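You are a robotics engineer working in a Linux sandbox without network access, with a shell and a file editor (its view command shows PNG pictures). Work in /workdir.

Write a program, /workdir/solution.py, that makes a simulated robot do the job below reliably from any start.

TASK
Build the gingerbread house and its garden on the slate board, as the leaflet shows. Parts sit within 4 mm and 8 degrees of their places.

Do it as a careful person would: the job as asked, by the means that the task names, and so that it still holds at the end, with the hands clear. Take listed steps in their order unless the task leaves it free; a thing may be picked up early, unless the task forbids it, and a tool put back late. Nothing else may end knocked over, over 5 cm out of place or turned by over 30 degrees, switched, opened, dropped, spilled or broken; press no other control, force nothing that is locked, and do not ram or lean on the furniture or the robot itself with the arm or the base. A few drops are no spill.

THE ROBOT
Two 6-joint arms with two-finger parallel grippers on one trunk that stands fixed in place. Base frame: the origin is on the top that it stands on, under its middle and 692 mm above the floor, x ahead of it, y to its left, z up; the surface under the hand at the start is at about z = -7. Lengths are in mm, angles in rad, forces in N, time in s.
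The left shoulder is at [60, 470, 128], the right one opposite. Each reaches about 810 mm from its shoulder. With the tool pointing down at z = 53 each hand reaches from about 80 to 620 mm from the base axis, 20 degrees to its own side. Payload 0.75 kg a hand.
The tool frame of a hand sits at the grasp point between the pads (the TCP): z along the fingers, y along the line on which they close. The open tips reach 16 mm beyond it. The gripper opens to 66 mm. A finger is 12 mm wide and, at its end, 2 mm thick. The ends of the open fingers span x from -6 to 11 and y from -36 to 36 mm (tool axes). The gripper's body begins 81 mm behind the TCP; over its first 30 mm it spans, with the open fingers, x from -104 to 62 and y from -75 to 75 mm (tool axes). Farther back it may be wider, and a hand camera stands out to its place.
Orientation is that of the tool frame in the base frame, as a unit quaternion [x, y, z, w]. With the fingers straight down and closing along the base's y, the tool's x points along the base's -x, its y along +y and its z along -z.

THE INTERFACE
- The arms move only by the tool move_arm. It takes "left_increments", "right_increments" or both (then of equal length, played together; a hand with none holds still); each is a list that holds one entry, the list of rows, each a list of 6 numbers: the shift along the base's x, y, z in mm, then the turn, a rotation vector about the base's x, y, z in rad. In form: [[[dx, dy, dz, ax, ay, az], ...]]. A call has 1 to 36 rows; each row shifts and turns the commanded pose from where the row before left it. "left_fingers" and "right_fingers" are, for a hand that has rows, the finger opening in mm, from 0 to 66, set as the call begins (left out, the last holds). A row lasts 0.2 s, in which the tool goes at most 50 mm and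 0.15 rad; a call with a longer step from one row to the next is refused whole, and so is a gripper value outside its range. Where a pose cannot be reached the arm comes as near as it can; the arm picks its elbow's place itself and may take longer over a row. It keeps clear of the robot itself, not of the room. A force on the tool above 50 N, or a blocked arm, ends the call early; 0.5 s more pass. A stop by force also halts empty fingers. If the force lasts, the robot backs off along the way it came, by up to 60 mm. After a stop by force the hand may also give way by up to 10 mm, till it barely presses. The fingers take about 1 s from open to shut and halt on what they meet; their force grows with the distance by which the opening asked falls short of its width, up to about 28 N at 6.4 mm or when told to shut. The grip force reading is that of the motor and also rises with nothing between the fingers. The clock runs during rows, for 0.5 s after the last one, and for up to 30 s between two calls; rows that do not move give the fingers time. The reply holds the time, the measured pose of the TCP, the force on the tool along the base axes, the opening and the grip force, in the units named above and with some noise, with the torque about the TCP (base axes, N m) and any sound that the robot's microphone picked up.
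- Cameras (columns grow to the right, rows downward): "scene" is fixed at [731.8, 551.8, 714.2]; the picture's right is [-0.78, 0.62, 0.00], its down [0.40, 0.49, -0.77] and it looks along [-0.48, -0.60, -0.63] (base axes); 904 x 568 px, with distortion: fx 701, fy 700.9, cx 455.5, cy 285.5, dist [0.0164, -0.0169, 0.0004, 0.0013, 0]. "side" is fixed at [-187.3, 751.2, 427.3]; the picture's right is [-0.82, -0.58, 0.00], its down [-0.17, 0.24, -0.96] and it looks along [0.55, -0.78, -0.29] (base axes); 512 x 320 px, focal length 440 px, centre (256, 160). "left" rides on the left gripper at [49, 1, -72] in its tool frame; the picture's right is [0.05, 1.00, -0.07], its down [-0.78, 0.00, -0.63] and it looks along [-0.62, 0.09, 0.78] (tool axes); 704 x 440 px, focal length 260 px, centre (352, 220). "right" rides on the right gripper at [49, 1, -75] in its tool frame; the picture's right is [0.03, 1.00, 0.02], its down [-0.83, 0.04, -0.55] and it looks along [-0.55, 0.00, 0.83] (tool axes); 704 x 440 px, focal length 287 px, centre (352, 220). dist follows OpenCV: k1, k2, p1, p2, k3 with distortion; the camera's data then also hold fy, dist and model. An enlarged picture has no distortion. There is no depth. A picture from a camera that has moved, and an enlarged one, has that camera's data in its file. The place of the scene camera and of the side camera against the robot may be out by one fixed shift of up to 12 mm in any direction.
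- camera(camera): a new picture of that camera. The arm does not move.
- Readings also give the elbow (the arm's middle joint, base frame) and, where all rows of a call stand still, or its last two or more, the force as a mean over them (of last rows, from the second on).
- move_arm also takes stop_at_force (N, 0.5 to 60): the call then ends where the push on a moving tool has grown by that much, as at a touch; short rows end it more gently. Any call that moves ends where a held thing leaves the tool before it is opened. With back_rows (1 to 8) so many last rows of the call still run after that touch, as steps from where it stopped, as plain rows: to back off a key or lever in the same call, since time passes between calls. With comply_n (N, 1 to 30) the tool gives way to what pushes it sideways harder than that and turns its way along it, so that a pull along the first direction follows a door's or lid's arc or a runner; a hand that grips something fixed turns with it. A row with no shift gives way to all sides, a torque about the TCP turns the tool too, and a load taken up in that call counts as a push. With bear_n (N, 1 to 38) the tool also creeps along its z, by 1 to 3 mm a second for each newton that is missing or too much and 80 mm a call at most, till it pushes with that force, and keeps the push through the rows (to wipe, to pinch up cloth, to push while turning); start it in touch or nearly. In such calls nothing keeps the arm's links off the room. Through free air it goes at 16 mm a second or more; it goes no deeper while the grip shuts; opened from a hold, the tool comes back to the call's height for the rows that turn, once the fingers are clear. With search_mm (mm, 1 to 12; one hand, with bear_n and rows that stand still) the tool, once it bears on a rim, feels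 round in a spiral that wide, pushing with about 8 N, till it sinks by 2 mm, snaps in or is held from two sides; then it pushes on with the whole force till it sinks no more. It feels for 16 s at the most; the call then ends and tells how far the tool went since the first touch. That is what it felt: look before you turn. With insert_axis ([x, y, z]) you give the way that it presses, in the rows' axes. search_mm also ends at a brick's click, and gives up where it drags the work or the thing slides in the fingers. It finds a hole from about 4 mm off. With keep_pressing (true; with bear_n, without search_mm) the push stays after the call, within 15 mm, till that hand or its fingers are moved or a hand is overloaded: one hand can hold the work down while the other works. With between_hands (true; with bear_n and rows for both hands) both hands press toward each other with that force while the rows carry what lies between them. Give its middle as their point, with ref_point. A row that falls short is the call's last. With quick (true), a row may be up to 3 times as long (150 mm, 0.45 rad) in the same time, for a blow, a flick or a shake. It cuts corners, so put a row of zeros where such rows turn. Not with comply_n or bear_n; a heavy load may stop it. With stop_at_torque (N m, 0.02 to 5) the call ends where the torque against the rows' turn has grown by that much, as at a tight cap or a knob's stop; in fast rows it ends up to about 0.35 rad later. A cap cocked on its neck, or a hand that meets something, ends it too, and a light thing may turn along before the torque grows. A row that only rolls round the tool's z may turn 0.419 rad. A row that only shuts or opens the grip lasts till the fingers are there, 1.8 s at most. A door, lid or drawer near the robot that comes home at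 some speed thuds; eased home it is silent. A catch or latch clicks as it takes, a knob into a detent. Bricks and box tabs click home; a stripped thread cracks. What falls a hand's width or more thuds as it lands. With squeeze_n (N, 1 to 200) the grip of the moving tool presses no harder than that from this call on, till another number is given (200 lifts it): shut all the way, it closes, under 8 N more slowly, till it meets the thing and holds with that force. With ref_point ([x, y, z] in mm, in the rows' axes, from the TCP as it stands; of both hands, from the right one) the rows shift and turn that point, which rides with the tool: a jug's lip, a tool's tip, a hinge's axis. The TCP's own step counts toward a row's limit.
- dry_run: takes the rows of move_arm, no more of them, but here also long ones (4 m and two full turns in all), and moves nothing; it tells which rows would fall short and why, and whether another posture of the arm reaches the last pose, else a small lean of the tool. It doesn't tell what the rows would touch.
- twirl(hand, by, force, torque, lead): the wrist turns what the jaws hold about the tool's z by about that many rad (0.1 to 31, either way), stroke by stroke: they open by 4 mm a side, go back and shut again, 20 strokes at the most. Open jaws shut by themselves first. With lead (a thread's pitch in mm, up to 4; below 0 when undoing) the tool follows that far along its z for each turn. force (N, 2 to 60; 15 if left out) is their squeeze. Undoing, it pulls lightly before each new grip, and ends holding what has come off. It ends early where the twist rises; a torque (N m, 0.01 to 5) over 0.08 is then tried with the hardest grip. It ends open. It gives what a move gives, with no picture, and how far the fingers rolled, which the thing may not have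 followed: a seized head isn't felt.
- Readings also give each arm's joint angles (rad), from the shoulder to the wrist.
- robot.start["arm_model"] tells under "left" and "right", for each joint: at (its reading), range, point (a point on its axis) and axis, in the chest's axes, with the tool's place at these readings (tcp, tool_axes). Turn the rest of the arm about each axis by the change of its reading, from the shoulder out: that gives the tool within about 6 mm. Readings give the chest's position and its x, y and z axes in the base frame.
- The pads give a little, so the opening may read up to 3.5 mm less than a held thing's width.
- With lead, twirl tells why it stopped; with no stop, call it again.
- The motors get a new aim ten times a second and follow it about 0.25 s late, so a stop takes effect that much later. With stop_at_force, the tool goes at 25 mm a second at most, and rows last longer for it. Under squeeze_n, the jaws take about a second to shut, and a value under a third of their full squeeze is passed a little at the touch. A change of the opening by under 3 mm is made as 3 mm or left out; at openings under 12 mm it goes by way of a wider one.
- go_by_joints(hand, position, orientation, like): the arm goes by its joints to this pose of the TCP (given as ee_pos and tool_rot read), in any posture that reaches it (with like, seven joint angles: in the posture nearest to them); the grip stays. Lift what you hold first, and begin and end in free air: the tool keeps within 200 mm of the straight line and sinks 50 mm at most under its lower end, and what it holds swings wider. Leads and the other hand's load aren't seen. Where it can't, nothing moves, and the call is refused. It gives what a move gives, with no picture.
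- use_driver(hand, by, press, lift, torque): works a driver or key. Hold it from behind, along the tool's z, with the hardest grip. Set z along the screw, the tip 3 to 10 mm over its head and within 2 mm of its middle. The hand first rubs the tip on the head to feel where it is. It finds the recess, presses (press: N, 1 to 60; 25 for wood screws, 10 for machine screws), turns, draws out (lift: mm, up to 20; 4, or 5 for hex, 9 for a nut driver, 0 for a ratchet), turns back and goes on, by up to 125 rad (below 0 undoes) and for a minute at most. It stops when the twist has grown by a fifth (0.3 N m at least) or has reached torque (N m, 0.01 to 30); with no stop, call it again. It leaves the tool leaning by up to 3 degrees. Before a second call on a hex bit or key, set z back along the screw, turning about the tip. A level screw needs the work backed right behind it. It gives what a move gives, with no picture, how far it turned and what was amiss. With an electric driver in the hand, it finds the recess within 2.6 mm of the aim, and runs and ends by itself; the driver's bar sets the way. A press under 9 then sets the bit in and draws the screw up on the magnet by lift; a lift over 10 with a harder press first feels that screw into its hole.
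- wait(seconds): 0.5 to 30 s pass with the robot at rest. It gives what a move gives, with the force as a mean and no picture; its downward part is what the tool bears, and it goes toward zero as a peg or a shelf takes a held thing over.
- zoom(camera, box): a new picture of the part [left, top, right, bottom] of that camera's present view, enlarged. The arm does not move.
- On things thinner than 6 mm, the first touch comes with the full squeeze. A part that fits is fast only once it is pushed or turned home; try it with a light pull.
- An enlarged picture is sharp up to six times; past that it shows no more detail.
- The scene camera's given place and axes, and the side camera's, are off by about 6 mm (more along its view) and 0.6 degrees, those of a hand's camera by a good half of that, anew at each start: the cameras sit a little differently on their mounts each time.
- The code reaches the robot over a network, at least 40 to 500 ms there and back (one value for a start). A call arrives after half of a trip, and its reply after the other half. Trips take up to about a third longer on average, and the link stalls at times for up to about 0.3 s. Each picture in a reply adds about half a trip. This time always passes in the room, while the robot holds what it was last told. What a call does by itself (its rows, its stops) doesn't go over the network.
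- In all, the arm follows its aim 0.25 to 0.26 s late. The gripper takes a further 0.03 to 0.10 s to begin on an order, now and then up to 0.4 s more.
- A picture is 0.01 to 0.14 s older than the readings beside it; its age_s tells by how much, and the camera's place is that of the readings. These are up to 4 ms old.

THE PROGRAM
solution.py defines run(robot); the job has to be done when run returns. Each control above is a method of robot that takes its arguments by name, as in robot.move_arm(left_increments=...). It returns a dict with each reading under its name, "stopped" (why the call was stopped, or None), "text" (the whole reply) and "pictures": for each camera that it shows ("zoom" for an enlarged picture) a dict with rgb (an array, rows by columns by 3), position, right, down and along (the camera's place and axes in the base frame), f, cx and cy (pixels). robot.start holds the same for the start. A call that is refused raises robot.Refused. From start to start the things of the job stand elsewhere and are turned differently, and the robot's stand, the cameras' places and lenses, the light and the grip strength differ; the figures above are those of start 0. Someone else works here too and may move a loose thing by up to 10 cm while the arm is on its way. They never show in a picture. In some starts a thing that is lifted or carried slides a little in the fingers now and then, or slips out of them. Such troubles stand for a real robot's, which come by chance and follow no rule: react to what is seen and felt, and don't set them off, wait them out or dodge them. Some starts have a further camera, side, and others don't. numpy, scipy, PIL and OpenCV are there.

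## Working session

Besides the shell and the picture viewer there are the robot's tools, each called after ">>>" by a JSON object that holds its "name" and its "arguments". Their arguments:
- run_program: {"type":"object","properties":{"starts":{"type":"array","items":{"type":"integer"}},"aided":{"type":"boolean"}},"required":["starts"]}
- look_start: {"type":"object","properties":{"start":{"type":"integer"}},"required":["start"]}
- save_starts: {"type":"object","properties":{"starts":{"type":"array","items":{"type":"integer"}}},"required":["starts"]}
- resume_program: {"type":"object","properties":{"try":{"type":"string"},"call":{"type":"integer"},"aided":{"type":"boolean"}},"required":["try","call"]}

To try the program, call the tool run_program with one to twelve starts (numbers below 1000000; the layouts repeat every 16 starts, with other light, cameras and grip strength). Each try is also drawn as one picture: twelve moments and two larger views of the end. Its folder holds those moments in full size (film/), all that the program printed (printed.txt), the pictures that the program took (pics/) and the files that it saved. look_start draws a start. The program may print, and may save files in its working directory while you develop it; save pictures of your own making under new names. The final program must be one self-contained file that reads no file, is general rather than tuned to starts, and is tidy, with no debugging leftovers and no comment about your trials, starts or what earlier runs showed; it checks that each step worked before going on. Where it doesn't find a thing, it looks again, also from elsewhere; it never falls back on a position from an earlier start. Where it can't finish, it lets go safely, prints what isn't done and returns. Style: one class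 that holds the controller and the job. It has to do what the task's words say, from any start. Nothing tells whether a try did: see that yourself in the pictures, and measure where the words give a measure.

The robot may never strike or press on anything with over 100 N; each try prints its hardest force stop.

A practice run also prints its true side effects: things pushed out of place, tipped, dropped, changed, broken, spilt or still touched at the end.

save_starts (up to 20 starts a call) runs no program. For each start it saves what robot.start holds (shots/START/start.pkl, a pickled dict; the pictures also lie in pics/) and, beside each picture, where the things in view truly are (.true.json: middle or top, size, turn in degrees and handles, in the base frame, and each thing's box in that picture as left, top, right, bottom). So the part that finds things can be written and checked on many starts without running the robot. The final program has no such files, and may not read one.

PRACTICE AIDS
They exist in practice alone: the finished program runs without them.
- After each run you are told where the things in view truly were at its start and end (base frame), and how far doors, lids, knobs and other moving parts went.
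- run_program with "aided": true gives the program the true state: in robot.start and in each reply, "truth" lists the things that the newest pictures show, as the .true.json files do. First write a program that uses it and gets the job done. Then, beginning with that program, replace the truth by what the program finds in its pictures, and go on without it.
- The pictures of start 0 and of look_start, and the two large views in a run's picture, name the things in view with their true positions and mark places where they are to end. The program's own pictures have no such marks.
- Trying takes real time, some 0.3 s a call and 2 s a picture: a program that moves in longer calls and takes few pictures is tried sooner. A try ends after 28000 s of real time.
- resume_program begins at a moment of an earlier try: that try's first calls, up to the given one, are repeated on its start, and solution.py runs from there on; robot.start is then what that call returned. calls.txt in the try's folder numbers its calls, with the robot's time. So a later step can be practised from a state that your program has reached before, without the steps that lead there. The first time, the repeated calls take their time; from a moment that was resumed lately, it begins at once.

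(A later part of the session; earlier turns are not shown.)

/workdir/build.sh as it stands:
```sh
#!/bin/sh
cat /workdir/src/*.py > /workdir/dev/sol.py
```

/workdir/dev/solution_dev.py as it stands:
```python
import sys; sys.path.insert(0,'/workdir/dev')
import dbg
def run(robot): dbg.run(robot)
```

View /workdir/tmp/m.png

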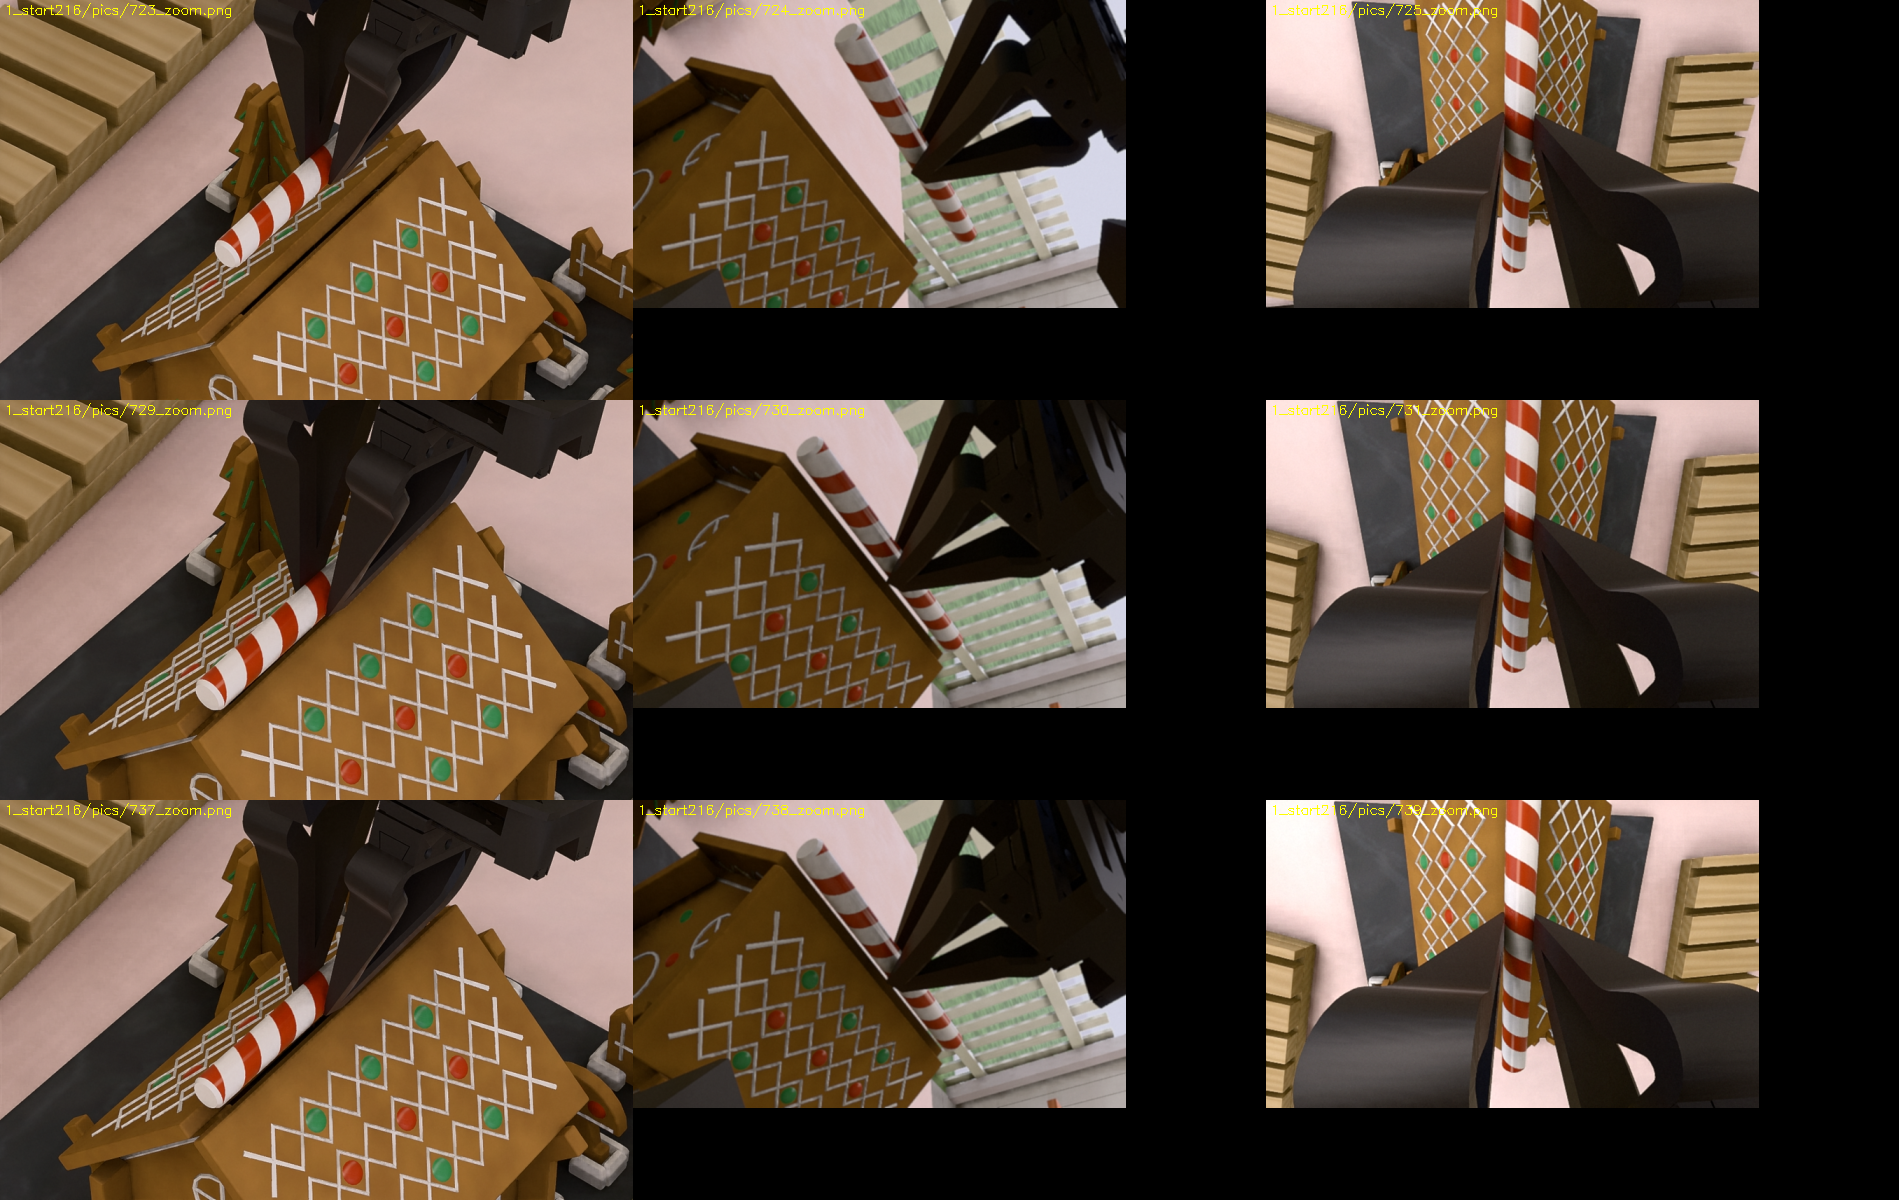

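View /workdir/tmp/m2.png

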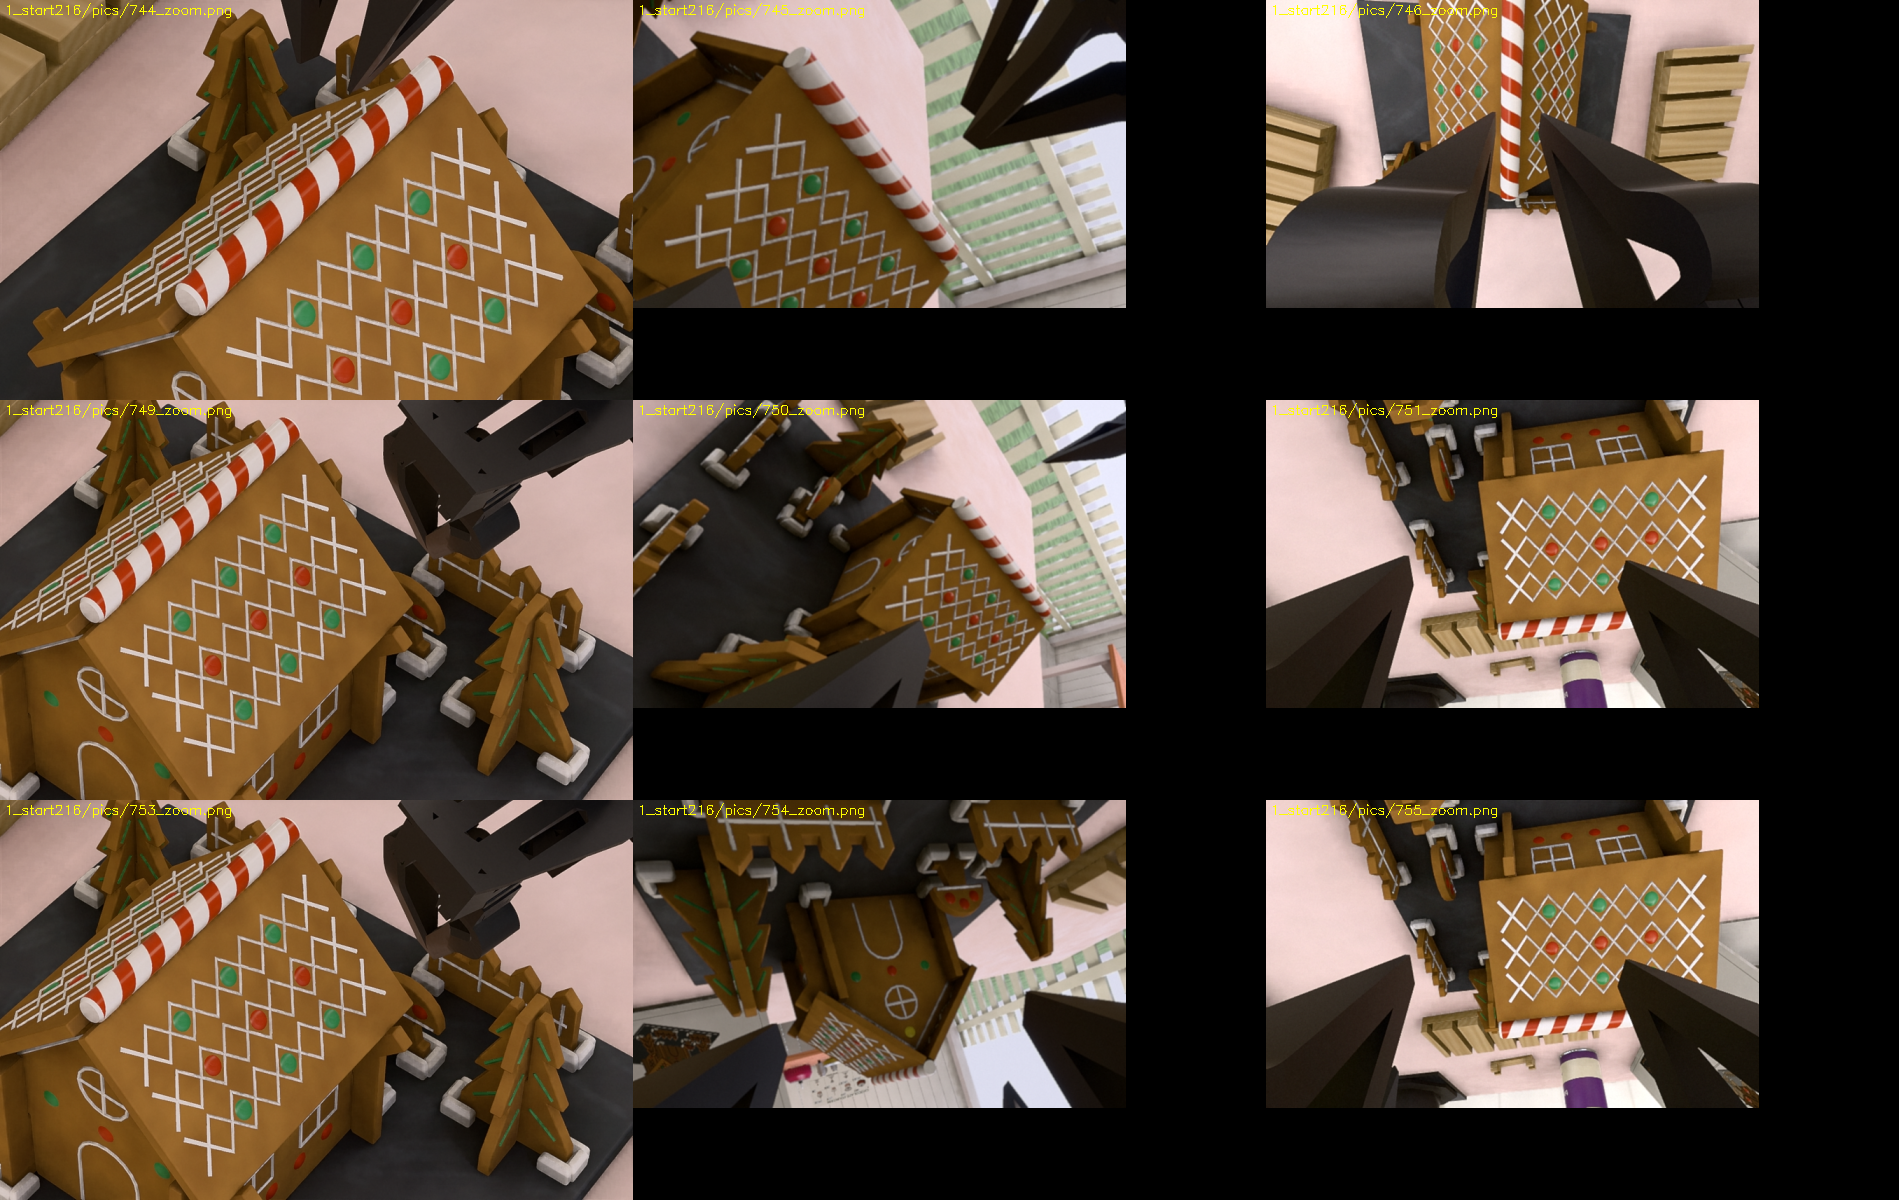

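```bash
cd /workdir; df -h . | tail -1; for r in runs/04[4-9]* runs/05*; do echo -n "$r:$(ls $r/pics 2>/dev/null| wc -l) "; done; cp dev/solution_dev.py solution.py; ls dev/SMOKE; cat src/20_shapes.py | sed -n 1,217p
```

```text
/dev/vda        252G   16G   66G  20% /
runs/044_start175:0 runs/045_start181:0 runs/046_start175:0 runs/047_start182:0 runs/047_start183:0 runs/047_start184:0 runs/047_start185:0 runs/047_start186:0 runs/047_start187:0 runs/047_start188:0 runs/047_start189:0 runs/047_start190:0 runs/047_start191:0 runs/048_start192:0 runs/048_start193:0 runs/048_start194:0 runs/048_start195:0 runs/048_start196:0 runs/048_start197:0 runs/048_start198:0 runs/048_start199:0 runs/048_start200:0 runs/048_start201:0 runs/049_start202:660 runs/049_start203:646 runs/049_start204:646 runs/049_start205:752 runs/049_start206:656 runs/049_start207:660 runs/049_start208:694 runs/049_start209:668 runs/049_start210:734 runs/049_start211:656 runs/050_start193:62 runs/050_start195:62 runs/050_start196:62 runs/050_start198:62 runs/050_start204:60 runs/050_start206:58 runs/050_start207:60 runs/050_start209:58 runs/051_start206:648 runs/051_start209:654 runs/051_start212:704 runs/051_start213:960 runs/051_start214:520 runs/051_start215:650 runs/051_start216:532 runs/051_start217:658 runs/051_start218:650 runs/051_start219:674 # --------------------------------------------------------------------------------------------- shapes

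TABLE, GINGER, WOOD, CLIP, SLATE, SUGAR = range(6)
THICK, SLAB, CLIP_HEIGHT, RACK_FLOOR, RACK_TOP, CANDY_RADIUS = 6.0, 10.0, 9.0, 14.0, 28.0, 6.0
FIELD_RIM, FIELD_GRAIN = 40, 2  # a prism's distance field reaches this far and has so many cells a mm


def prism(polygon, thick, stuff, frame=np.eye(4), bevel=0.4, spacing=2.0):
    """A polygon in x and z, drawn out along y. Each edge sample holds its place, its direction and the
    normals of the two faces that meet there."""
    polygon = np.array(polygon, float)
    if cv2.contourArea(polygon.astype(np.float32), True) < 0:
        polygon = polygon[::-1]
    vertices = np.insert(polygon, 1, 0, axis=1)
    sides = np.roll(vertices, -1, 0) - vertices
    normals = np.cross(Y, unit(sides))

    def shares(span):
        count = max(1, int(span / spacing))
        return (np.arange(count) + 0.5) / count

    edges = []
    for i, (vertex, side) in enumerate(zip(vertices, sides)):
        edges += [(vertex + side * share + face * thick / 2, unit(side), normals[i], face)
                  for face in (-Y, Y) for share in shares(length(side))]
        if normals[i - 1] @ unit(side) < -0.1:
            edges += [(vertex + Y * thick * (share - 0.5), Y, normals[i - 1], normals[i]) for share in shares(thick)]
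    edges = np.array(edges) @ frame[:3, :3].T
    edges[:, 0] += frame[:3, 3]
    low, high = vertices.min(0) - Y * thick / 2, vertices.max(0) + Y * thick / 2
    field = None
    if len(polygon) != 4:
        xs, zs = (np.arange(low[i] - FIELD_RIM, high[i] + FIELD_RIM, 1 / FIELD_GRAIN) for i in (0, 2))
        contour = polygon.astype(np.float32)
        field = -np.array([[cv2.pointPolygonTest(contour, (x, z), True) for z in zs] for x in xs])
    return Record(edges=edges, low=low, high=high, field=field, back=inverse(frame), stuff=stuff, bevel=bevel)


def block(middle, size, stuff, frame=np.eye(4), **finish):
    x, z = size[0] / 2, size[2] / 2
    return prism([(-x, -z), (x, -z), (x, z), (-x, z)], size[1], stuff, frame @ shift(middle), **finish)


def polygon_distance(solid, points):
    """The signed distance from a prism's polygon, for points in the prism's own frame."""
    beyond = np.maximum(solid.low - points, points - solid.high)[..., ::2]
    if solid.field is None:
        return length(np.maximum(beyond, 0)) + np.minimum(beyond.max(-1), 0)
    cells = np.rint((points - solid.low + FIELD_RIM)[..., ::2] * FIELD_GRAIN).astype(int)
    cells = np.clip(cells, 0, np.array(solid.field.shape) - 1)
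    mapped = solid.field[cells[..., 0], cells[..., 1]]
    return np.sign(mapped) * np.hypot(mapped, length(np.maximum(beyond - FIELD_RIM, 0)))


def shape_distance(shape, points, reach=FIELD_RIM):
    """The signed distance of points from a shape; beyond the reach, that from its box."""
    out = length(np.maximum(np.maximum(shape.low - points, points - shape.high), 0))
    near = out < reach
    if near.any():
        points, best = points[near], np.inf
        for solid in shape.bulk:
            local = carry(solid.back, points)
            flat, across = polygon_distance(solid, local), np.abs(local[:, 1]) - solid.high[1]
            outside = np.hypot(np.maximum(flat, 0), np.maximum(across, 0))
            best = np.minimum(best, outside + np.minimum(np.maximum(flat, across), 0))
        out[near] = best
    return out


def box_span(low, high, start, rays):
    """Which rays meet a box, and at what multiples of themselves they enter and leave it."""
    rays = rays.T + 1e-12
    a, b = (low - start)[:, None] / rays, (high - start)[:, None] / rays
    enter, leave = np.minimum(a, b).max(0), np.maximum(a, b).min(0)
    met = np.flatnonzero((enter < leave) & (leave > 0))
    return met, enter[met], leave[met]


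def shape_hits(shape, start, rays):
    """At what multiple of itself each ray first meets a shape, and the stuff that it meets."""
    first, stuff = np.full(len(rays), np.inf), np.full(len(rays), TABLE)
    near = box_span(shape.low, shape.high, start, rays)[0]
    for solid in shape.solids if len(near) else ():
        origin, local = carry(solid.back, start), rays[near] @ solid.back[:3, :3].T
        met, enter, leave = box_span(solid.low, solid.high, origin, local)
        if len(met) and solid.field is not None:
            at = enter[:, None] + (leave - enter)[:, None] * np.linspace(0, 1, 16)
            inside = polygon_distance(solid, origin + at[..., None] * local[met, None]) < 0
            enter = np.where(inside, at, np.inf).min(1)
        closer = enter < first[near[met]]
        first[near[met][closer]], stuff[near[met][closer]] = enter[closer], solid.stuff
    return first, stuff


def make_shape(solids, bulk=None, **more):
    """A rigid set of prisms; bulk is a coarser set that is used for clearances."""
    counts = [len(solid.edges) for solid in solids]
    box = np.concatenate([carry(inverse(solid.back), corners(solid.low, solid.high)) for solid in solids])
    return Record(solids=solids, bulk=bulk or solids, low=box.min(0), high=box.max(0),
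                  middle=(box.min(0) + box.max(0)) / 2, edges=np.concatenate([solid.edges for solid in solids]),
                  stuff=np.repeat([solid.stuff for solid in solids], counts),
                  bevel=np.repeat([solid.bevel for solid in solids], counts), **more)


def rim_balls(polygon, radius, spacing):
    """Balls (x, y, z, radius) along a polygon in x and z."""
    points = np.concatenate([np.linspace(a, b, int(length(b - a) / spacing) + 1, endpoint=False)
                             for a, b in zip(polygon, np.roll(polygon, -1, 0))])
    return np.insert(points, (1, 2), (0, radius), axis=1)


def biscuit(half, holds, pinches=()):
    """A biscuit from the right half of its outline. Holds are the spots (x, z) fit for the pads on its faces;
    pinches are the lines (x, z, slant in degrees, length) across which it can be taken by its edges."""
    polygon = np.array(half + [(-x, z) for x, z in half[::-1] if x > 0], float)
    hull = polygon[ConvexHull(polygon).vertices]
    return make_shape([prism(polygon, THICK, GINGER)], holds=holds + [(-x, z) for x, z in holds if x > 0],
                      pinches=[*pinches] + [(-x, z, -slant, width) for x, z, slant, width in pinches if x > 0],
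                      rim=rim_balls(hull - THICK / 2 * unit(hull - hull.mean(0)), THICK / 2, 13))


def slot(x, mouth, end):
    """The outline of a chamfered slot, from its left lip to its right one."""
    lip = mouth + 2.2 * np.sign(end - mouth)
    return [(x - 5.5, mouth), (x - 3.9, lip), (x - 3.9, end), (x + 3.9, end), (x + 3.9, lip), (x + 5.5, mouth)]


def rack_shape(width, pitch, contents, gap=7.6):
    slots = (np.arange(len(contents)) - (len(contents) - 1) / 2) * pitch
    end = slots[-1] + 14
    solids = [block((0, 0, RACK_FLOOR / 2), (width, 2 * end, RACK_FLOOR), WOOD, spacing=5, bevel=1.0)]
    for y0, y1 in zip(np.r_[-end, slots + gap / 2], np.r_[slots - gap / 2, end]):
        solids.append(block((0, (y0 + y1) / 2, (RACK_FLOOR + RACK_TOP) / 2), (width, y1 - y0, RACK_TOP - RACK_FLOOR),
                            WOOD, spacing=5, bevel=1.0))
    return make_shape(solids, [block((0, 0, RACK_TOP / 2), (width, 2 * end, RACK_TOP), WOOD, spacing=50)],
                      slots=slots, contents=contents)


def standing(x, y, quarter=0):
    return shift((x, y, SLAB)) @ turn(2, quarter * np.pi / 2)


def sloping(side):
    return standing(0, 40, side) @ shift(135 * Z) @ turn(0, -np.pi / 4) @ shift((0, -3.8, -88.6))


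# The leaflet's steps: each part's kind, its place on the board, and how high above that place its foot
# meets a clip or a slot on the way down.
LEAFLET = [
    [("toadstool", standing(-42, -62), (9,))] + [("fence", standing(x, -108), (9,)) for x in (-68, 68)],
    [("lower tree half", standing(x, -52), (9,)) for x in (-110, 110)],
    [("upper tree half", standing(x, -52, 1), (84, 42)) for x in (-110, 110)],
    [("side wall", standing(x, 40, 1), (9,)) for x in (-48, 48)],
    [("gable", standing(0, y), (80, 40)) for y in (-12, 92)],
    [("roof panel", sloping(side), ()) for side in (-1, 1)],
    [("candy stick", standing(0, 40, 1) @ shift(136.2 * Z), ())],
]
# Poses against their places at which parts may be let go where the fingers have no room to follow them home.
RELEASES = {"upper tree half": shift(np.outer((0, 9, 15, 18), Z)),
            "roof panel": shift(Z) @ turn(0, np.radians([1, 5, 8, 11, 14])),
            "candy stick": shift(np.outer((1, 2.5, 4, 5.5), Z)),
            "table": shift(np.outer((0, 3, 7, 12), Z))}
# The middles of the leaflet's prints, on its card.
PRINTS = [(x, 0, z) for x in (-153, -51, 51, 153) for z in (122, 214)] + [(-102, 0, 45), (102, 0, 45)]
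CLIPPED = {"toadstool": 14.4, "fence": 40.4, "lower tree half": 28.4, "side wall": 70.4}  # middle to clip's end


def board_shape():
    slab = block((0, 0, SLAB / 2), (300, 250, SLAB), SLATE, spacing=6, bevel=1.5)
    solids, bulk, clips = [slab], [slab], []
    for (kind, place, _), half_turn in itertools.product(itertools.chain(*LEAFLET), (0, np.pi)):
        if kind in CLIPPED:
            frame = place @ turn(2, half_turn) @ shift((CLIPPED[kind], 0, CLIP_HEIGHT / 2))
            bars = [((2.9, 0, 0), (5.8, 19.9))] + [((-2.75, y, 0), (16.9, 6.6)) for y in (-6.75, 6.75)]
            solids += [block(at, size + (CLIP_HEIGHT,), CLIP, frame, spacing=4, bevel=2.5) for at, size in bars]
            bulk.append(block((-2.75, 0, 0), (16.9, 20, CLIP_HEIGHT), CLIP, frame, spacing=50))
            clips.append(carry(frame, (-2, 0, 1.5)))
    return make_shape(solids, bulk, clips=np.array(clips))


def leaflet_shape(lean, size):
    depth, height = 300 * size * np.sin(lean), 300 * size * np.cos(lean)
    profile = [(-4, 0), (150 * size, 0), (depth - 4, height)]
    return make_shape([prism(profile, 424 * size, TABLE, turn(2, np.pi / 2), spacing=12)])


def kit_shapes():
    tree = [(28, 0), (28, 11), (15, 35), (23, 35), (11, 60), (18, 60), (9, 84)]
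    cap = [(21 * np.cos(a), 26 + 21 * np.sin(a)) for a in np.arange(4) * np.pi / 8] + [(0, 47)]
    ring = [(CANDY_RADIUS * np.cos(a), CANDY_RADIUS * (1 + np.sin(a))) for a in np.arange(16) * np.pi / 8]
    candy = prism(ring, 130, SUGAR, turn(2, np.pi / 2), bevel=0)
    tiers = [(0, 5.5, 90, 56), (0, 35, 90, 46), (0, 60, 90, 36)]
    return {
        "fence": biscuit([(40, 0), (40, 32), (33, 40), (26, 32), (26, 26), (18, 26), (18, 32), (11, 40), (4, 32),
                          (4, 26)], [(11, 26.5), (32, 26.5)], [(11, 20, 0, 40), (33, 20, 0, 40), (33, 32.5, 90, 14)]),
        "toadstool": biscuit([(14, 0), (14, 11), (10, 11), (7, 26)] + cap, [(0, 35), (11, 35)],
                             [(0, 26.5, 90, 42), (0, 5.5, 90, 28), (0, 23.5, 0, 47)]),
        "lower tree half": biscuit(tree + slot(0, 84, 42)[:2:-1], [(9.5, 66), (11, 43), (16, 12), (23, 5)],
                                   tiers + [(11, 60, 90, 14)]),
        "upper tree half": biscuit(slot(0, 0, 42)[3:] + tree, [(0, 79), (12, 67), (16, 42), (16, 12), (23, 5)],
                                   tiers + [(16, 6.5, 90, 24)]),
        "side wall": biscuit([(70, 0), (70, 80)] + slot(52, 80, 40)[::-1],
                             [(0, 59), (0, 64), (34, 62), (63, 66), (58, 30)], [(63, 47, 90, 14), (63, 70, 90, 14)]),
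        "gable": biscuit(slot(48, 0, 40) + [(65, 0), (65, 60), (77.8, 72.8), (70.7, 79.9), (62.9, 72.1), (0, 135)],
                         [(0, 112), (20, 94), (44, 70), (53, 52)],
                         [(58.5, 12, 90, 13), (58.5, 32, 90, 13), (72.5, 74.6, -45, 10)]),
        "roof panel": biscuit([(70, 0), (70, 88)], [(0, 71), (0, 80), (30, 80), (58, 77), (64.5, 62), (60, 44)]),
        "candy stick": make_shape([candy], holds=[(x, 9.5) for x in (0, 15, 30, 50)], pinches=[],
                                  rim=np.array([(x, 0, CANDY_RADIUS, CANDY_RADIUS) for x in range(-60, 61, 10)])),
        "board": board_shape(),
        "leaflet": leaflet_shape(0.4, 1),
        "stick rest": make_shape([block((0, 0, 11), (90, 28, 22), TABLE, spacing=5)]),
        "wide rack": rack_shape(150, 43, 2 * ["side wall", "roof panel", "gable"]),
        "narrow rack": rack_shape(100, 40, ["toadstool"] + 2 * ["fence", "lower tree half", "upper tree half"]),
    }

ls: cannot access 'dev/SMOKE': No such file or directory
```

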